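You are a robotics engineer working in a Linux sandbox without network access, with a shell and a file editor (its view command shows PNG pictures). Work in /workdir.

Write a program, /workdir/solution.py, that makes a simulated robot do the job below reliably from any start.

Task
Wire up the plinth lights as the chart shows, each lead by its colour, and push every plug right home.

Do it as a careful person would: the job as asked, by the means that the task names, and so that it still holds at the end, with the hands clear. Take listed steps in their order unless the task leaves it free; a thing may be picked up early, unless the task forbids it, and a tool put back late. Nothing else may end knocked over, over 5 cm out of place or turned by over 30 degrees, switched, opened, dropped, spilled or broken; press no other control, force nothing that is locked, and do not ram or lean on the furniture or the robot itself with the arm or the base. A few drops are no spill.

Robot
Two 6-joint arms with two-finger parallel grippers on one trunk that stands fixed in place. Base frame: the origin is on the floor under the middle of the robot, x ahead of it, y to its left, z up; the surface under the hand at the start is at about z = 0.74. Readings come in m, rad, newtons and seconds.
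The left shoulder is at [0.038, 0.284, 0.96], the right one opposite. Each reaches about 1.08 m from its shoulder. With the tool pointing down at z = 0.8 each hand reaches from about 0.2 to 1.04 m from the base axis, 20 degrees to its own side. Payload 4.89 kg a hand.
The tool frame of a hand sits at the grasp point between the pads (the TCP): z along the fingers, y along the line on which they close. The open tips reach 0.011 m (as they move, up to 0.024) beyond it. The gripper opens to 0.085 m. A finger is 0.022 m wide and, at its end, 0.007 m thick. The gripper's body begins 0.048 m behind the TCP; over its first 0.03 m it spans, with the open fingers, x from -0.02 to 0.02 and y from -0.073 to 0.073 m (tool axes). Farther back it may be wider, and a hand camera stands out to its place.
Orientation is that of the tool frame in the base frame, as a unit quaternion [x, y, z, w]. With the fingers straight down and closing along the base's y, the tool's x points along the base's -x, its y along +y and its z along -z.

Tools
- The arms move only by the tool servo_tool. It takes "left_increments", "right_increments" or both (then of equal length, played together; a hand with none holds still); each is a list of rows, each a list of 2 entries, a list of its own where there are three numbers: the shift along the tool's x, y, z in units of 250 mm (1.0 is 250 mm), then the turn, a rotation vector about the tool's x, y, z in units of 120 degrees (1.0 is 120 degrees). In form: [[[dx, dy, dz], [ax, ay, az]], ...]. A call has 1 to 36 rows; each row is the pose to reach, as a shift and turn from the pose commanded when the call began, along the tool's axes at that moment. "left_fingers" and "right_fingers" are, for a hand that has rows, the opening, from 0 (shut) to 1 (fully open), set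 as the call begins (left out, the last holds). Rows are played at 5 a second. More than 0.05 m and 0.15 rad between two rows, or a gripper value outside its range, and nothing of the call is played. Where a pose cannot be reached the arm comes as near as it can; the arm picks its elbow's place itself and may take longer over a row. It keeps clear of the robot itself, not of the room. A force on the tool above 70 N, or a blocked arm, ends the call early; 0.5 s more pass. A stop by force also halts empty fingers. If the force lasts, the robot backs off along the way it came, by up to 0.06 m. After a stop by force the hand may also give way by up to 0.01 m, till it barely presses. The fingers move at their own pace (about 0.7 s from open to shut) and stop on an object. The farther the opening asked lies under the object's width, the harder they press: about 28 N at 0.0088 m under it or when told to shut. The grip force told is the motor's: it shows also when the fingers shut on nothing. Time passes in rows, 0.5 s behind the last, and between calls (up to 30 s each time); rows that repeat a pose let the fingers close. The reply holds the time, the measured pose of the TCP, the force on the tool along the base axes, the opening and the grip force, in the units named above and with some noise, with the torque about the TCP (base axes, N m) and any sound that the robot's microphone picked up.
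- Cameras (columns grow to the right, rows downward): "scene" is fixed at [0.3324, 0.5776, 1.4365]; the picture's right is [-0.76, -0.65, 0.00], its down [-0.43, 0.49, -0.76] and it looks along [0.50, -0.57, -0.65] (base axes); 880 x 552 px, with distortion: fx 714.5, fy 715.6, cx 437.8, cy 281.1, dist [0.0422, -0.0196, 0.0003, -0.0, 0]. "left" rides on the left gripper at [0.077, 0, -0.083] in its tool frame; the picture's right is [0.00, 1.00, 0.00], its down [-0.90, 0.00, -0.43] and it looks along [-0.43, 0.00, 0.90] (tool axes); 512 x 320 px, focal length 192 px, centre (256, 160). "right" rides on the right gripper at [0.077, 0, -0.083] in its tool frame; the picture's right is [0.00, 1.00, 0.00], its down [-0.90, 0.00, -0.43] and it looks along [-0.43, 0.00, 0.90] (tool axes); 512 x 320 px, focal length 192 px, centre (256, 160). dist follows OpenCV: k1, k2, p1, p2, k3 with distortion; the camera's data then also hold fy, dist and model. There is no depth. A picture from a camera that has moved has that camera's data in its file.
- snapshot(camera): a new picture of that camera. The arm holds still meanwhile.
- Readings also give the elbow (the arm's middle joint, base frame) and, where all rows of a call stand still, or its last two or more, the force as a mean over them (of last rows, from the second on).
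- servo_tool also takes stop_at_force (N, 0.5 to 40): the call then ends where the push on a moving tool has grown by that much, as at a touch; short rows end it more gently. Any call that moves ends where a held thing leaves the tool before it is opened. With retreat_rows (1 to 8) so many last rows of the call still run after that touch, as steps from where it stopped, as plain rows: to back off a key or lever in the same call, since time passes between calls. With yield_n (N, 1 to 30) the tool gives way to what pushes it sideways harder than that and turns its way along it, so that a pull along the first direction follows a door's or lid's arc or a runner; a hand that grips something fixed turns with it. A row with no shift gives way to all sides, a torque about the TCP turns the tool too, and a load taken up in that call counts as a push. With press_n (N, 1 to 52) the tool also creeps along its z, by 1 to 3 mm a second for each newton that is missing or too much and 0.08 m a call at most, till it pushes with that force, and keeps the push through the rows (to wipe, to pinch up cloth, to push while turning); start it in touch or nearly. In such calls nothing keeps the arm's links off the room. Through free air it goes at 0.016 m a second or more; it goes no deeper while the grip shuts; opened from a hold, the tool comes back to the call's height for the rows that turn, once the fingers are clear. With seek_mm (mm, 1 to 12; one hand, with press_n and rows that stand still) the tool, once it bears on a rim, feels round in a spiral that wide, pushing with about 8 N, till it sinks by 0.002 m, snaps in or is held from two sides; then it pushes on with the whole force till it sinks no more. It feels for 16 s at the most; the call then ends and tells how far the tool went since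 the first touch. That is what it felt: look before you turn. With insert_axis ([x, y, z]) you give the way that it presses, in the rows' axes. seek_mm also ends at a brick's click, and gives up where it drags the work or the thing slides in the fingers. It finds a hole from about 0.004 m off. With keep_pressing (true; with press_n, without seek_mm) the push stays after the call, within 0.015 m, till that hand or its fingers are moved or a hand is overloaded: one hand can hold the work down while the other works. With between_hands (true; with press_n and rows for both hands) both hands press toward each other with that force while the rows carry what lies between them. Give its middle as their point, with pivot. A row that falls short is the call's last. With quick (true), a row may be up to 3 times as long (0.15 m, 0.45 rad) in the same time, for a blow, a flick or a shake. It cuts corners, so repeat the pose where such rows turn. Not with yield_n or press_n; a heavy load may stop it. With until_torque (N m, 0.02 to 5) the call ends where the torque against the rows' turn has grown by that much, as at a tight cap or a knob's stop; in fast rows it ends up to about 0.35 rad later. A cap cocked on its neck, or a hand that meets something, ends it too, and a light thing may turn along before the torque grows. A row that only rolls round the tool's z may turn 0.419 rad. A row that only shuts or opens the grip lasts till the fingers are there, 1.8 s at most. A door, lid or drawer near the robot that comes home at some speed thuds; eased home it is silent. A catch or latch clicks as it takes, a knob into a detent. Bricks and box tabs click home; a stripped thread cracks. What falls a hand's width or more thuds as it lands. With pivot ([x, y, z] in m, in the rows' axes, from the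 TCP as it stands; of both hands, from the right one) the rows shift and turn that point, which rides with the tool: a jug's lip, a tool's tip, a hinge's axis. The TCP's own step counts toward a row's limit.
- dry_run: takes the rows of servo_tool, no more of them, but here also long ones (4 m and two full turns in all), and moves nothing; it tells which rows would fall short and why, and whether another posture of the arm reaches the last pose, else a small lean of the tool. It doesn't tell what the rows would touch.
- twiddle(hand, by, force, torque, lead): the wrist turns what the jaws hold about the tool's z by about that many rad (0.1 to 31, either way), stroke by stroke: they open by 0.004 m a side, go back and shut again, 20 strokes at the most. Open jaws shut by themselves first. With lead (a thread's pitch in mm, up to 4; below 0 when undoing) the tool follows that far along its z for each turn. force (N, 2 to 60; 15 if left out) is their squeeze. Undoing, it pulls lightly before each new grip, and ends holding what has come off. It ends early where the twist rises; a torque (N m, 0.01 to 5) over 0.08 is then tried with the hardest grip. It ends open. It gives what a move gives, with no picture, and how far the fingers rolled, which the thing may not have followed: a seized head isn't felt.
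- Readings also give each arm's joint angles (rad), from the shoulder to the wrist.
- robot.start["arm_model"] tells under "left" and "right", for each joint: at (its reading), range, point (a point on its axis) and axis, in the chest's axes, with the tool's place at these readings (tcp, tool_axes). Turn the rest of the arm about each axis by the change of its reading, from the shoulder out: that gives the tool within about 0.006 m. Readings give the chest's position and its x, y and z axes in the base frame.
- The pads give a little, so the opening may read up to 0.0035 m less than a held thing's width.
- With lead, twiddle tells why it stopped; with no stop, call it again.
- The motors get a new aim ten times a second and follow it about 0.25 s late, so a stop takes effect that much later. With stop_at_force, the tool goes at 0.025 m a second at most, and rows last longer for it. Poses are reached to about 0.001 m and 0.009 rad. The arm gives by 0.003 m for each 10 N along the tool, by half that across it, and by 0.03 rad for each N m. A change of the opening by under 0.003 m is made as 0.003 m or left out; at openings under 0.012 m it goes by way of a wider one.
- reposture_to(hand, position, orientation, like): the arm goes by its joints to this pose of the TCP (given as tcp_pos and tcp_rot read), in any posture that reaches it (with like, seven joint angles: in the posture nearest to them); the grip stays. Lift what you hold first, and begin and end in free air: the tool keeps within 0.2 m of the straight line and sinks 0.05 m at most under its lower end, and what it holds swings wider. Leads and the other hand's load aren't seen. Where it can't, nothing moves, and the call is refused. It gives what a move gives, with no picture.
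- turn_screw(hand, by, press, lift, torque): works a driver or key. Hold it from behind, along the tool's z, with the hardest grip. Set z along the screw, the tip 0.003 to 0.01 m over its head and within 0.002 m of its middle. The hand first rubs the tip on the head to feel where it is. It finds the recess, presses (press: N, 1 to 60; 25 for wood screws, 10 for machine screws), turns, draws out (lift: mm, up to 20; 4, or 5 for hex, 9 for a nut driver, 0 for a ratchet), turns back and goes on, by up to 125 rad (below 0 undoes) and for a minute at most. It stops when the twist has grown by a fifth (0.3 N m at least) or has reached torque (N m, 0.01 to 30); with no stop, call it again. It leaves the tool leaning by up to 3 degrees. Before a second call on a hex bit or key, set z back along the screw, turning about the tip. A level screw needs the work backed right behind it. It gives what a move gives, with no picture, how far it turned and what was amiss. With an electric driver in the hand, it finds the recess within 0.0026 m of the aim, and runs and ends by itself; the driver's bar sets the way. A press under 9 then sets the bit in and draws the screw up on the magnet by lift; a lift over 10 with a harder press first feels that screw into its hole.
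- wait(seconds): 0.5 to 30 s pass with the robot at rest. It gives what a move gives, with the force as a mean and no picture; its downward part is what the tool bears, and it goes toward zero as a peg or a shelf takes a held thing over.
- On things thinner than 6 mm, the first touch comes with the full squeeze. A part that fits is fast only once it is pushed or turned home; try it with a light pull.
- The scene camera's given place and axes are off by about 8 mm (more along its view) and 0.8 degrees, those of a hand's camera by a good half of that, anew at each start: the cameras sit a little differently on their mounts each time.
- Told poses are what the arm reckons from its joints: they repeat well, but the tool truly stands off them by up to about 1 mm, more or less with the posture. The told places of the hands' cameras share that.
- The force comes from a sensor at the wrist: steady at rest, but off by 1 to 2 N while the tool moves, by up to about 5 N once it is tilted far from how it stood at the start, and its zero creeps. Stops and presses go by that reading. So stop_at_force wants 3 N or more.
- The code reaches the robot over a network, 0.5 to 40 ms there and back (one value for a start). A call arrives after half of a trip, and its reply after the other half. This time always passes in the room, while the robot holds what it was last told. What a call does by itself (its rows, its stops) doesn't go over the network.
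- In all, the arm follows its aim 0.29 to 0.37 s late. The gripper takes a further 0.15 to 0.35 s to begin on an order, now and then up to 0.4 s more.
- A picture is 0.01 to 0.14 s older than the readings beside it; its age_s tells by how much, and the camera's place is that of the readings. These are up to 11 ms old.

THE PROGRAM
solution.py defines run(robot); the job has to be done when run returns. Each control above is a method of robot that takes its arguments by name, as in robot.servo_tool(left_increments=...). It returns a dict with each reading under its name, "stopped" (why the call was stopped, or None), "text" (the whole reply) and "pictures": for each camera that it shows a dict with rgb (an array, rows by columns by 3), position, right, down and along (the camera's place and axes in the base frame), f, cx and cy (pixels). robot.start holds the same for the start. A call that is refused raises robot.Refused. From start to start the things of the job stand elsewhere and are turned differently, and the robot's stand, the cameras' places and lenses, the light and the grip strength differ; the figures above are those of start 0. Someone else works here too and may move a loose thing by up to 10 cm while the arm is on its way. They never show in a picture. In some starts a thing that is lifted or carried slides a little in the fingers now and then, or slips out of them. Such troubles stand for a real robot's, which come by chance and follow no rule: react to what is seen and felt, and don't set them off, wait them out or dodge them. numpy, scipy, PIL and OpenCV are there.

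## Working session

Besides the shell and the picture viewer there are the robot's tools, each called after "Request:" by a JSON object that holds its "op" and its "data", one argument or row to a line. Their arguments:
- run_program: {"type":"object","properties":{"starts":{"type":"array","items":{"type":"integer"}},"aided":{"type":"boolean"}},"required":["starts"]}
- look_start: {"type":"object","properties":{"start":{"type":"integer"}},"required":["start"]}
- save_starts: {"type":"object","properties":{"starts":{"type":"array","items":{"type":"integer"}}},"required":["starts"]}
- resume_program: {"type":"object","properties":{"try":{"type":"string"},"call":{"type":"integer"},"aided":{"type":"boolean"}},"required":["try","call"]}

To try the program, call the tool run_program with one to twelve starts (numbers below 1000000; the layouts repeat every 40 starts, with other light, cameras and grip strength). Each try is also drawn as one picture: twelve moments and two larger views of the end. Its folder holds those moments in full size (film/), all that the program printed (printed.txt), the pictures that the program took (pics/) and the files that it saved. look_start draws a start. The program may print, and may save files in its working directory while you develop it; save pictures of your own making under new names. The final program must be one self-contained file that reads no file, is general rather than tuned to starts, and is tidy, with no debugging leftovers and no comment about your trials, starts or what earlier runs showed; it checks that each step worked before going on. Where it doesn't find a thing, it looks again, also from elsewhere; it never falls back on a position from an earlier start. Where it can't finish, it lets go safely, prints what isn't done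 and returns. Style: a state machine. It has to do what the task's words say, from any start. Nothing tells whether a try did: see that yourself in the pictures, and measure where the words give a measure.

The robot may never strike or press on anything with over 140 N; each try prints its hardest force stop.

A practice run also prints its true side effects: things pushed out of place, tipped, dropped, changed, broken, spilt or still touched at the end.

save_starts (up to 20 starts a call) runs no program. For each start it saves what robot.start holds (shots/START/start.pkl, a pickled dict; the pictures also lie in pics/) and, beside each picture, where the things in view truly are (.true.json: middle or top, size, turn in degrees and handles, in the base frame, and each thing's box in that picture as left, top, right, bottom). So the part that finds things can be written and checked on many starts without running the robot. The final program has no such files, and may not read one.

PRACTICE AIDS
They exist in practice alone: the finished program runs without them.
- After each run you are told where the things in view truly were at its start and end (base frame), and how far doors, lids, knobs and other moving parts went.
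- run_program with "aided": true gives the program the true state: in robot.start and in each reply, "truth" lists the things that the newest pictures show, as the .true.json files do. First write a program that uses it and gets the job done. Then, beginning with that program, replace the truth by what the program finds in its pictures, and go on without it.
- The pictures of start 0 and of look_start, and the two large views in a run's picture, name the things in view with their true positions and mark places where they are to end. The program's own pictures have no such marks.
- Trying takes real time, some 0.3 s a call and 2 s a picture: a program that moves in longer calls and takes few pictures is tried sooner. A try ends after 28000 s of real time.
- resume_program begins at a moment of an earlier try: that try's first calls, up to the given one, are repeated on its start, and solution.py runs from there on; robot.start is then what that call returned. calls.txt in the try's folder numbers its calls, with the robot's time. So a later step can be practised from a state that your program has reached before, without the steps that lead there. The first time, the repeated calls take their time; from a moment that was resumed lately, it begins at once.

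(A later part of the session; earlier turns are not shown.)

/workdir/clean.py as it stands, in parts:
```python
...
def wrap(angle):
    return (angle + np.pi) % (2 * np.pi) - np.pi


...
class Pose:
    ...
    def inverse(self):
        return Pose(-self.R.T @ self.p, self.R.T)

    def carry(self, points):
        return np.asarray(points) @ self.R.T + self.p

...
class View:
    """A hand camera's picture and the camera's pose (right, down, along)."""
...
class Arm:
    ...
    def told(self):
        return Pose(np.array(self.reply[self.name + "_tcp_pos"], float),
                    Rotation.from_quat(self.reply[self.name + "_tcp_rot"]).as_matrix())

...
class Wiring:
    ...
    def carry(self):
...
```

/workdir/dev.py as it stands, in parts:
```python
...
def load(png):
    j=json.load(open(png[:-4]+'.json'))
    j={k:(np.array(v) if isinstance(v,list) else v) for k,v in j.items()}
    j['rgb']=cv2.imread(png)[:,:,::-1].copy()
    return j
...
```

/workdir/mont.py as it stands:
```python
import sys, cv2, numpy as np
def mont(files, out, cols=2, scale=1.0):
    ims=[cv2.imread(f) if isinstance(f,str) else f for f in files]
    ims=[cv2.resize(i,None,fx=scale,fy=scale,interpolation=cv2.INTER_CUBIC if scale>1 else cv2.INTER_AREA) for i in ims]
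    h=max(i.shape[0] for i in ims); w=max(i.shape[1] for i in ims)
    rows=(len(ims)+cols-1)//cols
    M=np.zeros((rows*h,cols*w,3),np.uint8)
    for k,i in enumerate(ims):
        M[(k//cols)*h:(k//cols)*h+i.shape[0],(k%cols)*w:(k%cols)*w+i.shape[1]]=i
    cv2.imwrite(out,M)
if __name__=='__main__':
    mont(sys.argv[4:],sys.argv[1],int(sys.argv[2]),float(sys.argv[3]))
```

```bash
cd /workdir; cat runs/008_start14/log.txt; echo; cat runs/008_start4/log.txt | cut -c1-220
```

```text
find_row[1-0] -> CALIBRATE (0.6s) 
calibrate[1-15] -> SURVEY (0.7s) 
survey[16-21] -> INSPECT (3.5s) black -> SUPPLY OUT left lean 0.15 plug [-78.0, 176.5, 6.5] [20.0, -0.0, 0.0]
    23 look true [-80.1, 174.5, 6.0] yaw 15 tilt 90 true-est [-2.1, -2.0, -0.5]
    25 look true [-80.1, 174.5, 6.0] yaw 15 tilt 90 true-est [-2.1, -2.0, -0.5]
    27 look true [-80.1, 174.5, 6.0] yaw 15 tilt 90 true-est [-2.1, -2.0, -0.5]
    29 look true [-80.1, 174.5, 6.0] yaw 15 tilt 90 true-est [-2.0, -0.6, 5.1]
inspect[22-29] -> GRASP (0.9s) plug [-78.5, 175.0, 0.3] [13.9, -0.3, -0.4] open 0.022 land [6.0, -24.0, -0.0] cost 2.6 z 26.9
    30 t=31 tcp [-77.8, 149.0, 76.3] F [0.0, 0.4, -0.3] w 21.9 g 0.0  
    31 t=35 tcp [-83.4, 173.1, 40.1] F [0.8, -0.3, 0.0] w 21.9 g 0.0  
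    32 t=36 tcp [-83.8, 173.9, 27.6] F [0.2, -0.4, 0.3] w 21.9 g 0.0  
    33 t=39 tcp [-83.9, 173.9, 27.6] F [0.2, -0.2, 0.5] w 12.9 g 31.7  
    34 look true [-80.1, 174.5, 7.0] yaw 14 tilt 90 true-est [-1.6, -0.7, 0.5]
grasp[30-34] -> CARRY (0.0s) 
    35 t=41 tcp [-84.2, 174.0, 75.4] F [0.3, -0.3, -0.4] w 12.9 g 32.2  
    36 look true [-81.1, 175.5, 55.0] yaw 14 tilt 90 true-est [-2.2, 0.2, 0.7]
    37 t=44 tcp [-79.9, 314.7, 76.1] F [0.3, -0.1, -0.1] w 12.9 g 31.5  
    38 look true [-76.1, 314.5, 55.0] yaw 0 tilt 90 true-est [-1.6, -0.2, 0.0]
carry[35-38] -> INSERT (0.0s) 
    39 t=45 tcp [-33.5, 315.3, 67.4] F [-0.3, -0.2, 0.0] w 12.9 g 31.5  
    40 t=48 tcp [-27.0, 315.0, 67.6] F [0.2, -0.1, 0.0] w 12.9 g 31.6 stopped in row 10 (left hand): the force on the tool changed by as much as was asked; the commanded pose now lies on the row's line, as far along as the tool got 
    41 look true [-23.1, 315.5, 46.0] yaw 0 tilt 90 true-est [-1.4, 0.5, -0.5]
    42 t=50 tcp [-33.1, 315.3, 54.6] F [0.6, -0.3, 0.1] w 12.9 g 31.6  
    43 t=51 tcp [-33.0, 315.3, 54.7] F [0.5, -0.1, 0.1] w 12.9 g 32.3  
    44 look true [-29.1, 315.5, 34.0] yaw 0 tilt 90 true-est [-1.4, 0.2, 0.4]
    45 t=53 tcp [-22.4, 314.2, 55.1] F [2.0, -0.2, -1.3] w 12.9 g 31.3 stopped in row 8 (left hand): the force on the tool changed by as much as was asked; the commanded pose now lies on the row's line, as far along as the tool got 
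    46 t=54 tcp [-19.4, 314.4, 55.3] F [7.4, -1.4, -1.3] w 12.9 g 31.4 stopped in row 5 (left hand): the force on the tool changed by as much as was asked; the commanded pose now lies on the row's line, as far along as the tool got 
    47 t=56 tcp [-17.7, 314.6, 55.2] F [1.1, -3.0, 0.4] w 12.9 g 31.4 stopped in row 6 (left hand): the force on the tool changed by as much as was asked; the commanded pose now lies on the row's line, as far along as the tool got 
    48 look true [-14.1, 314.5, 34.0] yaw 0 tilt 90 true-est [-1.8, -0.0, -0.1]
    49 t=57 tcp [-17.7, 314.6, 55.2] F [-1.5, -3.6, 0.8] w 12.9 g 32.1  
insert[39-49] -> RELEASE (0.1s) 
    50 t=60 tcp [-16.9, 315.9, 55.1] F [0.4, -0.3, 0.3] w 24.0 g 0.1  
    51 t=62 tcp [-26.9, 316.2, 124.5] F [0.1, -0.0, -0.3] w 24.0 g 0.1  
release[50-51] -> SURVEY (0.0s) 
survey[52-57] -> INSPECT (3.4s) black -> CONTROLLER POWER left lean 0.15 plug [-85.5, 103.0, 6.5] [-50.0, -0.0, 0.0]
    59 look true [-85.1, 102.5, 6.0] yaw -48 tilt 90 true-est [0.4, -0.5, -0.5]
    61 look true [-85.1, 102.5, 6.0] yaw -48 tilt 90 true-est [0.4, -0.5, -0.5]
    63 look true [-85.1, 102.5, 6.0] yaw -48 tilt 90 true-est [0.4, -0.5, -0.5]
    65 look true [-85.1, 102.5, 6.0] yaw -48 tilt 90 true-est [-1.9, -0.8, 5.1]
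inspect[58-65] -> GRASP (0.9s) plug [-83.3, 103.1, 1.1] [-47.2, 0.2, 0.5] open 0.022 land [18.0, 17.0, 0.0] cost 2.3 z 26.9
    66 t=81 tcp [-68.8, 124.1, 76.6] F [-0.4, -0.1, -0.1] w 21.6 g 0.0  
    67 t=84 tcp [-86.9, 107.5, 40.1] F [0.3, 0.1, 0.0] w 21.6 g 0.0  
    68 t=86 tcp [-86.9, 107.8, 27.3] F [-0.3, -0.2, 0.2] w 21.6 g 0.0  
    69 t=89 tcp [-87.0, 107.8, 27.3] F [0.1, -0.4, 0.6] w 12.9 g 32.1  
    70 look true [-84.1, 104.5, 7.0] yaw -47 tilt 90 true-est [-1.3, 1.0, 0.5]
grasp[66-70] -> CARRY (0.0s) 
    71 t=91 tcp [-87.1, 107.7, 75.6] F [-0.0, -0.1, -0.4] w 12.9 g 31.7  
    72 look true [-84.1, 104.5, 55.0] yaw -47 tilt 90 true-est [-1.2, 1.1, 0.2]
    73 t=93 tcp [-80.0, 123.7, 75.9] F [-0.0, -0.6, -0.2] w 13.2 g 31.6  
    74 look true [-75.1, 123.5, 55.0] yaw -1 tilt 90 true-est [-1.1, -0.2, -0.1]
carry[71-74] -> INSERT (0.0s) 
    75 t=95 tcp [-34.2, 124.2, 66.7] F [-0.1, -0.2, -0.1] w 13.2 g 32.1  
    76 t=97 tcp [-28.2, 123.9, 66.4] F [-0.5, 0.1, -0.5] w 13.2 g 32.0 stopped in row 10 (left hand): the force on the tool changed by as much as was asked; the commanded pose now lies on the row's line, as far along as the tool got 
    77 look true [-23.1, 123.5, 46.0] yaw 0 tilt 90 true-est [-1.0, -0.3, 0.4]
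    78 t=99 tcp [-34.2, 124.1, 55.5] F [0.1, 0.1, -0.1] w 13.2 g 31.6  
    79 t=100 tcp [-34.2, 124.3, 55.6] F [0.2, -0.0, -0.1] w 12.9 g 31.8  
    80 look true [-29.1, 124.5, 35.0] yaw 0 tilt 90 true-est [-1.0, 0.3, 0.2]
    81 t=102 tcp [-24.3, 123.9, 54.8] F [1.8, -0.3, -0.2] w 12.9 g 31.6 stopped in row 8 (left hand): the force on the tool changed by as much as was asked; the commanded pose now lies on the row's line, as far along as the tool got 
    82 t=104 tcp [-23.7, 123.8, 54.3] F [1.5, -3.2, -0.4] w 12.9 g 31.7 stopped in row 4 (left hand): the force on the tool changed by as much as was asked; the commanded pose now lies on the row's line, as far along as the tool got 
    83 t=105 tcp [-23.3, 123.6, 54.4] F [0.9, -2.7, -0.5] w 12.9 g 32.1 stopped in row 5 (left hand): the force on the tool changed by as much as was asked; the commanded pose now lies on the row's line, as far along as the tool got 
    84 look true [-18.1, 123.5, 34.0] yaw 0 tilt 90 true-est [-0.8, -0.1, 0.4]
    85 t=106 tcp [-23.4, 123.5, 54.3] F [-0.6, -4.0, -1.5] w 12.9 g 31.8  
insert[75-85] -> RELEASE (0.1s) 
    86 t=109 tcp [-23.4, 123.5, 54.3] F [0.6, -0.0, 0.0] w 24.0 g 0.1  
    87 t=111 tcp [-33.3, 124.7, 125.9] F [0.3, 0.1, 0.0] w 24.0 g 0.1  
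release[86-87] -> SURVEY (0.0s) 
survey[88-93] -> INSPECT (3.4s) black -> CONTROLLER POWER left lean 0.15 plug [-102.0, 305.5, 6.5] [30.0, -0.0, 0.0]
    95 look true [-14.1, 314.5, 34.0] yaw 0 tilt 90 true-est [87.9, 9.0, 27.5]
    97 look true [-14.1, 314.5, 34.0] yaw 0 tilt 90 true-est [87.9, 9.0, 27.5]
    99 look true [-14.1, 314.5, 34.0] yaw 0 tilt 90 true-est [87.9, 9.0, 27.5]
inspect[94-99] -> SURVEY (0.3s) 
survey[100-105] -> FINISH (3.6s) 
finish[106-106] -> DONE (0.0s) 

find_row[1-0] -> CALIBRATE (0.6s) 
calibrate[1-15] -> SURVEY (0.7s) 
survey[16-21] -> INSPECT (3.4s) black -> SUPPLY OUT left lean 0.15 plug [-67.5, 223.0, 6.5] [0.0, -0.0, 0.0]
    23 look true [-70.0, 222.5, 5.9] yaw -5 tilt 90 true-est [-2.5, -0.5, -0.6]
    25 look true [-70.0, 222.5, 5.9] yaw -5 tilt 90 true-est [-2.5, -0.5, -0.6]
    27 look true [-70.0, 222.5, 5.9] yaw -5 tilt 90 true-est [-2.5, -0.5, -0.6]
    29 look true [-70.0, 222.5, 5.9] yaw -5 tilt 90 true-est [-1.4, 0.3, 4.2]
inspect[22-29] -> GRASP (0.9s) plug [-69.0, 222.3, 1.0] [-4.2, -0.9, -0.3] open 0.019 land [2.0, 25.0, 0.0] cost 4.7 z 26.9
    30 t=32 tcp [-72.9, 247.7, 76.9] F [-0.1, -0.7, 0.6] w 19.2 g 0.0  
    31 t=35 tcp [-74.8, 223.1, 40.4] F [-0.2, -0.5, 0.0] w 19.2 g 0.0  
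    32 t=37 tcp [-74.6, 223.1, 27.2] F [0.5, -0.4, 0.5] w 19.2 g 0.0  
    33 t=40 tcp [-74.6, 223.1, 27.3] F [0.7, -0.1, 0.5] w 12.8 g 30.3  
    34 look true [-70.0, 223.5, 6.9] yaw -4 tilt 90 true-est [-1.0, 0.8, 0.4]
grasp[30-34] -> CARRY (0.0s) 
    35 t=42 tcp [-75.1, 223.1, 75.4] F [0.1, -0.3, -0.4] w 12.8 g 30.4  
    36 look true [-71.0, 222.5, 53.9] yaw -4 tilt 90 true-est [-1.5, -0.2, -0.7]
    37 t=44 tcp [-79.2, 314.8, 75.4] F [0.6, -1.2, -0.1] w 12.8 g 30.8  
    38 look true [-74.9, 314.5, 54.9] yaw 0 tilt 90 true-est [-1.2, -0.4, 0.4]
carry[35-38] -> INSERT (0.0s) 
    39 t=46 tcp [-33.7, 314.6, 66.7] F [-0.6, -0.3, -0.1] w 12.8 g 31.0  
    40 t=48 tcp [-27.5, 314.8, 66.4] F [-0.4, -0.6, 0.3] w 12.8 g 30.5 stopped in row 9 (left hand): the force on the tool changed by as much as was asked; the commanded pose now lies on the row's line, as far along as t
    41 look true [-22.9, 315.4, 45.9] yaw 0 tilt 90 true-est [-1.0, 0.7, 0.3]
    42 t=50 tcp [-33.6, 315.6, 55.4] F [-0.2, -0.9, 0.5] w 12.8 g 30.8  
    43 t=51 tcp [-33.6, 315.6, 55.4] F [-0.1, -0.7, 0.1] w 12.8 g 31.4  
    44 look true [-28.9, 315.4, 34.9] yaw 0 tilt 90 true-est [-1.0, -0.2, 0.3]
    45 t=53 tcp [-22.7, 315.0, 55.0] F [1.2, -0.5, -1.1] w 12.8 g 30.9 stopped in row 8 (left hand): the force on the tool changed by as much as was asked; the commanded pose now lies on the row's line, as far along as t
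    46 t=55 tcp [-20.5, 315.2, 55.0] F [3.4, -0.2, -0.3] w 12.8 g 30.4 stopped in row 4 (left hand): the force on the tool changed by as much as was asked; the commanded pose now lies on the row's line, as far along as t
    47 t=56 tcp [-17.8, 315.1, 55.0] F [-1.0, 0.0, -0.2] w 12.8 g 30.8 stopped in row 5 (left hand): the force on the tool changed by as much as was asked; the commanded pose now lies on the row's line, as far along as t
    48 look true [-13.9, 315.4, 33.9] yaw 0 tilt 89 true-est [-1.5, 0.3, -0.2]
    49 t=58 tcp [-18.0, 315.1, 54.8] F [-2.1, 1.9, 0.6] w 12.8 g 31.0  
insert[39-49] -> RELEASE (0.1s) 
    50 t=60 tcp [-17.5, 314.4, 54.9] F [-0.1, 0.0, 0.3] w 24.0 g 0.0  
    51 t=62 tcp [-28.1, 313.8, 124.7] F [0.4, -0.6, 0.2] w 24.0 g 0.1  
release[50-51] -> SURVEY (0.0s) 
survey[52-57] -> INSPECT (3.4s) black -> CONTROLLER POWER left lean 0.15 plug [-75.0, 149.5, 6.5] [-20.0, -0.0, 0.0]
    59 look true [-75.0, 150.5, 5.9] yaw -17 tilt 90 true-est [-0.0, 1.0, -0.6]
    61 look true [-75.0, 150.5, 5.9] yaw -17 tilt 90 true-est [-0.0, 1.0, -0.6]
    63 look true [-75.0, 150.5, 5.9] yaw -17 tilt 90 true-est [-0.0, 1.0, -0.6]
    65 look true [-75.0, 150.5, 5.9] yaw -17 tilt 90 true-est [-1.4, -0.3, 4.4]
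inspect[58-65] -> GRASP (0.9s) plug [-73.8, 150.9, 1.1] [-16.5, -0.5, 0.9] open 0.022 land [7.0, 24.0, 0.0] cost 3.4 z 26.9
    66 t=80 tcp [-72.2, 176.2, 77.1] F [0.6, -0.6, 0.3] w 22.4 g 0.0  
    67 t=84 tcp [-79.0, 152.5, 40.1] F [0.3, 0.6, 0.1] w 22.4 g 0.1  
    68 t=86 tcp [-78.8, 152.4, 27.4] F [0.2, -0.3, 0.8] w 22.4 g 0.1  
    69 t=88 tcp [-78.8, 152.3, 27.4] F [-0.2, -0.3, 0.9] w 12.8 g 30.5  
    70 look true [-75.0, 151.5, 6.9] yaw -17 tilt 90 true-est [-1.2, 0.7, 0.4]
grasp[66-70] -> CARRY (0.0s) 
    71 t=90 tcp [-79.3, 152.6, 75.3] F [-0.2, -0.5, 0.2] w 12.8 g 30.6  
    72 look true [-76.0, 151.5, 53.9] yaw -17 tilt 90 true-est [-1.7, 0.4, -0.5]
    73 t=92 tcp [-79.5, 124.5, 75.7] F [-0.1, 0.1, 0.1] w 12.8 g 31.1  
    74 look true [-76.0, 124.5, 54.9] yaw 0 tilt 90 true-est [-1.7, -0.0, 0.1]
carry[71-74] -> INSERT (0.0s) 
    75 t=94 tcp [-33.5, 124.4, 67.1] F [-0.3, -0.4, 0.3] w 12.8 g 31.0  
    76 t=96 tcp [-27.0, 123.8, 67.2] F [-0.6, -0.1, -0.6] w 12.8 g 30.8 stopped in row 10 (left hand): the force on the tool changed by as much as was asked; the commanded pose now lies on the row's line, as far along as
    77 look true [-23.0, 124.4, 45.9] yaw 0 tilt 90 true-est [-1.3, 0.7, -0.4]
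    78 t=98 tcp [-33.3, 124.0, 55.3] F [-0.2, -0.2, 0.0] w 12.8 g 30.6  
    79 t=99 tcp [-33.4, 124.0, 54.6] F [-0.2, -0.3, 0.0] w 12.8 g 30.6  
    80 look true [-29.0, 124.4, 33.9] yaw 0 tilt 90 true-est [-0.8, 0.3, 0.2]
    81 t=101 tcp [-22.6, 123.9, 54.9] F [1.5, -1.3, -0.4] w 12.8 g 30.8 stopped in row 9 (left hand): the force on the tool changed by as much as was asked; the commanded pose now lies on the row's line, as far along as 
    82 t=102 tcp [-19.8, 124.1, 55.0] F [4.1, -1.3, -1.4] w 12.8 g 30.8 stopped in row 5 (left hand): the force on the tool changed by as much as was asked; the commanded pose now lies on the row's line, as far along as 
    83 t=104 tcp [-17.6, 124.0, 55.1] F [-1.0, -0.9, -0.8] w 12.8 g 31.4 stopped in row 6 (left hand): the force on the tool changed by as much as was asked; the commanded pose now lies on the row's line, as far along as
    84 look true [-14.0, 124.4, 33.9] yaw 0 tilt 89 true-est [-1.4, 0.3, -0.2]
    85 t=106 tcp [-17.8, 124.1, 54.8] F [-1.2, -0.6, -0.5] w 12.8 g 30.5  
insert[75-85] -> RELEASE (0.1s) 
    86 t=108 tcp [-17.8, 124.1, 54.9] F [-0.5, -0.3, -0.2] w 24.0 g 0.0  
    87 t=110 tcp [-27.7, 124.1, 124.7] F [-0.4, -0.4, -0.7] w 24.0 g 0.0  
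release[86-87] -> SURVEY (0.0s) 
survey[88-93] -> INSPECT (3.0s) white -> CONTROLLER DIM left lean 0.15 plug [-109.5, 154.0, 6.5] [20.0, -0.0, 0.0]
    95 look true [-109.3, 155.5, 5.9] yaw 22 tilt 90 true-est [0.2, 1.5, -0.6]
    97 look true [-109.3, 155.5, 5.9] yaw 22 tilt 90 true-est [0.2, 1.5, -0.6]
    99 look true [-109.3, 155.5, 5.9] yaw 22 tilt 90 true-est [0.2, 1.5, -0.6]
    101 look true [-109.3, 155.5, 5.9] yaw 22 tilt 90 true-est [0.2, 0.8, -3.1]
inspect[94-101] -> GRASP (0.9s) plug [-109.7, 154.7, 9.2] [21.5, -0.1, 0.1] open 0.022 land [-9.0, 23.0, 0.0] cost 1.2 z 26.9
    102 t=128 tcp [-122.1, 176.5, 76.5] F [-0.1, -0.5, -0.3] w 22.4 g 0.1  
    103 t=131 tcp [-113.2, 153.9, 40.2] F [-0.5, -0.3, -0.5] w 22.4 g 0.1  
    104 t=133 tcp [-113.0, 153.6, 27.0] F [-0.3, -0.1, -0.1] w 22.4 g 0.0  
    105 t=135 tcp [-113.0, 153.6, 27.1] F [-0.5, 0.1, 0.4] w 12.8 g 31.0  
    106 look true [-109.3, 155.6, 6.9] yaw 21 tilt 90 true-est [0.4, 0.7, 0.4]
grasp[102-106] -> CARRY (0.0s) 
    107 t=138 tcp [-112.8, 153.9, 75.5] F [-0.3, -0.1, -1.2] w 12.8 g 30.8  
    108 look true [-109.3, 155.6, 54.9] yaw 21 tilt 90 true-est [0.2, 0.4, 0.0]
    109 t=139 tcp [-76.7, 161.7, 75.9] F [-0.5, -0.6, 0.1] w 12.8 g 30.5  
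    110 look true [-73.5, 162.5, 54.9] yaw 0 tilt 90 true-est [-0.1, 0.8, -0.4]
carry[107-110] -> INSERT (0.0s) 
    111 t=141 tcp [-36.9, 162.1, 66.4] F [-0.6, 0.0, 0.2] w 12.8 g 30.9  
    112 t=143 tcp [-31.9, 161.3, 66.1] F [-0.0, -0.1, -0.2] w 12.8 g 30.8 stopped in row 8 (left hand): the force on the tool changed by as much as was asked; the commanded pose now lies on the row's line, as far along a
    113 look true [-27.5, 161.4, 44.9] yaw 0 tilt 90 true-est [0.9, 0.1, -0.6]
    114 t=145 tcp [-36.4, 162.4, 54.9] F [0.5, -0.2, 0.1] w 12.8 g 30.6  
    115 t=146 tcp [-36.4, 162.5, 54.9] F [0.1, 0.1, 0.1] w 12.8 g 30.5  
    116 look true [-32.5, 162.4, 33.9] yaw 0 tilt 89 true-est [0.6, -0.1, -0.3]
    117 t=148 tcp [-26.1, 162.1, 54.8] F [3.0, -0.0, -0.5] w 12.8 g 31.4 stopped in row 8 (left hand): the force on the tool changed by as much as was asked; the commanded pose now lies on the row's line, as far along as
    118 t=150 tcp [-21.9, 161.9, 54.7] F [1.1, 0.2, -0.1] w 12.8 g 30.8 stopped in row 6 (left hand): the force on the tool changed by as much as was asked; the commanded pose now lies on the row's line, as far along as 
    119 t=151 tcp [-20.8, 162.3, 54.8] F [1.1, -0.1, -1.1] w 12.8 g 30.8 stopped in row 4 (left hand): the force on the tool changed by as much as was asked; the commanded pose now lies on the row's line, as far along as
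    120 look true [-17.5, 162.4, 33.9] yaw 0 tilt 90 true-est [-0.2, 0.1, -0.3]
    121 t=152 tcp [-20.8, 162.2, 54.8] F [2.2, -0.0, -0.5] w 12.8 g 30.8  
insert[111-121] -> RELEASE (0.1s) 
    122 t=155 tcp [-20.8, 162.3, 54.8] F [-0.3, 0.1, 0.3] w 24.0 g 0.1  
    123 t=157 tcp [-31.3, 162.2, 125.4] F [0.2, 0.1, -0.6] w 24.0 g 0.1  
release[122-123] -> SURVEY (0.0s) 
survey[124-129] -> INSPECT (3.2s) white -> DIMMER OUT left lean 0.15 plug [-144.0, 217.0, 6.5] [20.0, -0.0, 0.0]
    131 look true [-144.3, 216.7, 5.9] yaw 18 tilt 90 true-est [-0.3, -0.3, -0.6]
    133 look true [-144.3, 216.7, 5.9] yaw 18 tilt 90 true-est [-0.3, -0.3, -0.6]
    135 look true [-144.3, 216.7, 5.9] yaw 18 tilt 90 true-est [-0.3, -0.3, -0.6]
    137 look true [-144.3, 216.7, 5.9] yaw 18 tilt 90 true-est [-0.7, 0.2, -4.7]
inspect[130-137] -> GRASP (0.9s) plug [-143.6, 216.5, 11.0] [16.7, 0.1, -0.2] open 0.019 land [6.0, -19.0, -0.0] cost 4.2 z 30.4
    138 t=175 tcp [-143.2, 195.7, 80.3] F [-0.5, -0.1, -0.7] w 19.2 g 0.1  
    139 t=178 tcp [-148.8, 214.9, 40.3] F [-0.0, -0.7, 0.2] w 19.2 g 0.1  
    140 t=179 tcp [-148.4, 214.6, 37.3] F [0.7, -0.5, 0.7] w 19.2 g 0.2 stopped in row 4 (left hand): the force on the tool changed by as much as was asked; the commanded pose now lies on the row's line, as far along as 
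grasp[138-140] -> RELEASE (0.0s) 
    141 t=182 tcp [-148.4, 214.6, 37.3] F [0.3, -0.3, -0.1] w 24.5 g 0.1  
    142 t=184 tcp [-158.3, 214.5, 124.2] F [0.1, -0.6, -1.0] w 24.5 g 0.1  
release[141-142] -> SURVEY (0.0s) 
survey[143-148] -> INSPECT (3.1s) white -> CONTROLLER DIM left lean 0.15 plug [-147.0, 223.0, 6.5] [-120.0, -0.0, 0.0]
    150 look true [-139.2, 234.3, 5.9] yaw 60 tilt 90 true-est [7.8, 11.3, -0.6]
    152 look true [-139.2, 234.3, 5.9] yaw 60 tilt 90 true-est [7.8, 11.3, -0.6]
    154 look true [-139.2, 234.3, 5.9] yaw 60 tilt 90 true-est [7.8, 11.3, -0.6]
    156 look true [-139.2, 234.3, 5.9] yaw 60 tilt 90 true-est [-0.4, 0.2, -3.5]
inspect[149-156] -> GRASP (0.9s) plug [-139.0, 234.1, 9.5] [59.3, -0.2, 0.0] open 0.022 land [17.0, -10.0, -0.0] cost 5.5 z 30.4
    157 t=203 tcp [-128.5, 214.0, 80.3] F [-0.6, 0.0, -1.1] w 21.9 g 0.0  
    158 t=207 tcp [-144.9, 224.4, 40.4] F [-0.1, -0.5, -0.2] w 21.9 g 0.0  
    159 t=208 tcp [-145.0, 224.3, 30.7] F [-0.4, 0.0, 0.1] w 21.9 g 0.0  
    160 t=211 tcp [-144.6, 223.4, 32.7] F [-0.4, -1.6, 4.3] w 13.6 g 30.6  
    161 look true [-136.3, 235.4, 7.9] yaw 57 tilt 91 true-est [2.0, 1.7, 1.4]
grasp[157-161] -> CARRY (0.0s) 
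    162 t=212 tcp [-144.6, 223.2, 36.5] F [-0.5, -0.4, -0.1] w 0.0 g 25.2 stopped in row 3 (left hand): the force on the tool passed its limit at 147 N (the readings are from after the stop); the commanded pose is now th
    163 look true [-126.4, 259.5, 5.9] yaw 54 tilt 90 true-est [12.0, 25.9, -4.4]
    164 t=214 tcp [-86.6, 161.8, 80.0] F [-0.1, 0.1, -1.0] w 0.0 g 25.4  
    165 look true [-17.5, 162.4, 33.9] yaw 0 tilt 90 true-est [57.2, 0.6, -19.9]
carry[162-165] -> RELEASE (0.0s) 
    166 t=217 tcp [-86.6, 161.8, 80.0] F [0.0, 0.2, -0.5] w 24.0 g 0.1  
    167 t=219 tcp [-96.6, 162.2, 124.7] F [0.6, 0.2, -0.9] w 24.0 g 0.0  
release[166-167] -> SURVEY (0.0s) 
survey[168-173] -> INSPECT (3.1s) white -> DIMMER OUT left lean 0.15 plug [-126.0, 256.0, 6.5] [50.0, -0.0, 0.0]
    175 look true [-126.4, 259.5, 5.9] yaw 54 tilt 90 true-est [-0.4, 3.5, -0.6]
    177 look true [-126.4, 259.5, 5.9] yaw 54 tilt 90 true-est [-0.4, 3.5, -0.6]
    179 look true [-126.4, 259.5, 5.9] yaw 54 tilt 90 true-est [-0.4, 3.5, -0.6]
    181 look true [-126.4, 259.5, 5.9] yaw 54 tilt 90 true-est [-0.5, 4.2, -2.0]
inspect[174-181] -> GRASP (0.9s) plug [-126.9, 254.3, 8.0] [48.2, -0.0, -0.3] open 0.022 land [15.0, -13.0, -0.0] cost 3.7 z 30.4
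    182 t=237 tcp [-115.5, 236.6, 80.3] F [-0.7, 0.6, -0.4] w 22.4 g 0.1  
    183 t=240 tcp [-130.8, 250.4, 40.2] F [-0.3, -0.6, -0.6] w 22.4 g 0.1  
    184 t=242 tcp [-130.9, 250.3, 30.8] F [-0.1, 0.2, 0.1] w 22.4 g 0.1  
    185 t=244 tcp [-130.9, 250.3, 30.9] F [-0.4, 0.1, 0.2] w 12.8 g 30.8  
    186 look true [-123.6, 258.6, 6.9] yaw 48 tilt 90 true-est [3.6, 4.1, 0.4]
grasp[182-186] -> CARRY (0.0s) 
    187 t=246 tcp [-131.1, 250.6, 79.2] F [0.1, -0.3, -1.2] w 12.8 g 30.7  
    188 look true [-124.6, 258.6, 54.9] yaw 48 tilt 90 true-est [2.8, 3.8, 0.1]
    189 t=249 tcp [-79.5, 232.8, 78.8] F [-0.3, 0.1, -0.4] w 12.8 g 30.4  
    190 look true [-68.5, 232.4, 54.9] yaw 1 tilt 90 true-est [5.4, -0.2, 0.5]
carry[187-190] -> INSERT (0.0s) 
    191 t=251 tcp [-38.5, 233.1, 70.6] F [-0.3, 0.0, -0.2] w 12.8 g 31.2  
    192 t=252 tcp [-38.3, 233.0, 70.7] F [-0.7, 0.4, -0.2] w 12.8 g 31.1 stopped in row 2 (left hand): the force on the tool changed by as much as was asked; the commanded pose now lies on the row's line, as far along as
    193 look true [-27.5, 233.4, 45.9] yaw 0 tilt 90 true-est [5.3, 0.4, -0.3]
    194 t=253 tcp [-38.3, 233.0, 58.1] F [0.2, -0.4, -0.2] w 12.8 g 31.0  
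    195 t=254 tcp [-38.4, 233.0, 58.1] F [0.5, -0.5, 0.1] w 12.8 g 30.9  
    196 look true [-27.5, 233.4, 33.9] yaw 1 tilt 90 true-est [5.3, 0.5, 0.2]
    197 t=256 tcp [-32.0, 233.0, 57.8] F [5.8, -0.3, -2.0] w 12.8 g 30.6 stopped in row 5 (left hand): the force on the tool changed by as much as was asked; the commanded pose now lies on the row's line, as far along as
    198 t=258 tcp [-29.9, 233.2, 58.5] F [-0.0, -0.2, -0.4] w 12.8 g 31.5 stopped in row 6 (left hand): the force on the tool changed by as much as was asked; the commanded pose now lies on the row's line, as far along a
    199 t=259 tcp [-29.4, 233.1, 58.3] F [-0.6, 0.0, -0.8] w 12.8 g 30.8 stopped in row 4 (left hand): the force on the tool changed by as much as was asked; the commanded pose now lies on the row's line, as far along as
    200 look true [-18.5, 233.4, 33.9] yaw 0 tilt 90 true-est [5.5, 0.3, 0.1]
    201 t=260 tcp [-29.3, 233.2, 58.2] F [-0.3, 0.2, -1.2] w 12.8 g 31.3  
insert[191-201] -> RELEASE (0.1s) 
    202 t=262 tcp [-29.4, 233.2, 58.2] F [-0.2, -0.6, 0.0] w 24.0 g 0.0  
    203 t=265 tcp [-39.3, 233.9, 124.6] F [-0.3, 1.1, -2.5] w 24.0 g 1.0  
release[202-203] -> SURVEY (0.0s) 
survey[204-209] -> FINISH (3.2s) 
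finish[210-210] -> DONE (0.0s) 
```

```bash
cd /workdir && ls runs/008_start4/pics | grep png | tr '\n' ' '; cat runs/008_start4/calls.txt | sed -n 160,166p | cut -c1-300; cd runs/008_start4/pics; python3 ../../../mont.py ../../../v/a.png 3 1.25 135_left.png 137_left.png 154_left.png 156_left.png 161_left.png 163_left.png 179_left.png 181_left.png 186_left.png
```

```text
000_left.png 000_right.png 000_scene.png 002_left.png 003_right.png 006_left.png 007_right.png 009_left.png 010_right.png 012_left.png 013_right.png 016_left.png 017_right.png 019_left.png 020_right.png 022_left.png 023_right.png 026_left.png 028_left.png 030_left.png 033_left.png 039_left.png 042_left.png 044_left.png 048_left.png 051_left.png 056_left.png 062_left.png 063_right.png 066_left.png 067_right.png 070_left.png 072_left.png 074_left.png 077_left.png 083_left.png 086_left.png 088_left.png 092_left.png 095_left.png 100_left.png 106_left.png 107_right.png 110_left.png 111_right.png 113_left.png 116_left.png 118_left.png 120_left.png 126_left.png 128_left.png 131_left.png 134_left.png 137_left.png 142_left.png 148_left.png 149_right.png 151_left.png 152_right.png 155_left.png 157_left.png 159_left.png 161_left.png 169_left.png 170_right.png 173_left.png 174_right.png 176_left.png 178_left.png 180_left.png 183_left.png 188_left.png 190_left.png 193_left.png 197_left.png 198_right.png 200_left.png 201_right.png 204_left.png 206_left.png 208_left.png 210_left.png 216_left.png 218_left.png 220_left.png 223_left.png 226_left.png 231_left.png 236_left.png 237_right.png 239_left.png 240_right.png 160 210.7 s servo_tool
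161 210.7 s snapshot
162 211.6 s servo_tool
163 211.6 s snapshot
164 214.3 s servo_tool
165 214.3 s snapshot
166 216.7 s servo_tool[ WARN:0@0.008] global loadsave.cpp:275 findDecoder imread_('135_left.png'): can't open/read file: check file path/integrity
[ WARN:0@0.013] global loadsave.cpp:275 findDecoder imread_('154_left.png'): can't open/read file: check file path/integrity
[ WARN:0@0.014] global loadsave.cpp:275 findDecoder imread_('156_left.png'): can't open/read file: check file path/integrity
[ WARN:0@0.019] global loadsave.cpp:275 findDecoder imread_('163_left.png'): can't open/read file: check file path/integrity
[ WARN:0@0.019] global loadsave.cpp:275 findDecoder imread_('179_left.png'): can't open/read file: check file path/integrity
[ WARN:0@0.019] global loadsave.cpp:275 findDecoder imread_('181_left.png'): can't open/read file: check file path/integrity
[ WARN:0@0.019] global loadsave.cpp:275 findDecoder imread_('186_left.png'): can't open/read file: check file path/integrity
Traceback (most recent call last):
  File "/workdir/runs/008_start4/pics/../../../mont.py", line 12, in <module>
    mont(sys.argv[4:],sys.argv[1],int(sys.argv[2]),float(sys.argv[3]))
    ~~~~^^^^^^^^^^^^^^^^^^^^^^^^^^^^^^^^^^^^^^^^^^^^^^^^^^^^^^^^^^^^^^
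  File "/workdir/runs/008_start4/pics/../../../mont.py", line 4, in mont
    ims=[cv2.resize(i,None,fx=scale,fy=scale,interpolation=cv2.INTER_CUBIC if scale>1 else cv2.INTER_AREA) for i in ims]
         ~~~~~~~~~~^^^^^^^^^^^^^^^^^^^^^^^^^^^^^^^^^^^^^^^^^^^^^^^^^^^^^^^^^^^^^^^^^^^^^^^^^^^^^^^^^^^^^^^
cv2.error: OpenCV(4.12.0) /io/opencv/modules/imgproc/src/resize.cpp:4208: error: (-215:Assertion failed) !ssize.empty() in function 'resize'
```

```bash
cd /workdir && cat > rec.py <<'EOF'
import pickle,glob,json,sys,cv2,numpy as np
import clean as S
from mont import mont
class Run:
    def __init__(s,d):
        s.d=d=glob.glob(f'/workdir/runs/{d}')[-1]
        R=pickle.load(open(d+'/rec.pkl','rb'))
        F=sorted(glob.glob(d+'/pics/*.png'),key=lambda f:int(f.split('/')[-1].split('_')[0]))
        F=[f for f in F if not f.split('/')[-1].startswith('000') and 'scene' not in f]
        s.R={}
        for r,f in zip(R,F): r['file']=f; s.R[r['n']]=r
    def bgr(s,n): return cv2.imread(s.R[n]['file'])
    def view(s,n):
        r=s.R[n]; j=json.load(open(r['file'][:-4]+'.json')); j['rgb']=s.bgr(n)[:,:,::-1].copy()
        v=S.View(j); v.pose=S.Pose(**r['bench']).inverse()@v.told@S.Pose(**r['seat']); return v
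    def true(s,n,colour=None):
        r=s.R[n]; b=S.Pose(**r['bench']).inverse(); out=[]
        for t in r['truth'] or []:
            c=t['name'].split()[0]
            if t['name'].endswith(' plug') and colour in (None,c):
                yaw=np.radians(t['yaw']+90)
                p=b.carry(t['centre'])+{'yellow':-0.002,'white':-0.0025}.get(c,0)*np.array([np.cos(yaw),np.sin(yaw),0])
                out.append((c,p,S.wrap(yaw),t))
        return out
if __name__=='__main__':
    r=Run(sys.argv[1]); ims=[]
    for n in map(int,sys.argv[4:]):
        im=r.bgr(n); im=np.clip(im.astype(float)*min(2,120/np.median(im[:170])),0,255).astype(np.uint8)[::-1,::-1].copy()
        cv2.putText(im,str(n),(5,20),0,0.6,(0,255,255),1); ims.append(im)
    mont(ims,'/workdir/v/a.png',int(sys.argv[2]),float(sys.argv[3]))
EOF
python3 rec.py 008_start4 3 1.25 135 137 154 156 161 163 179 181 186
```

```text
(no output)
```

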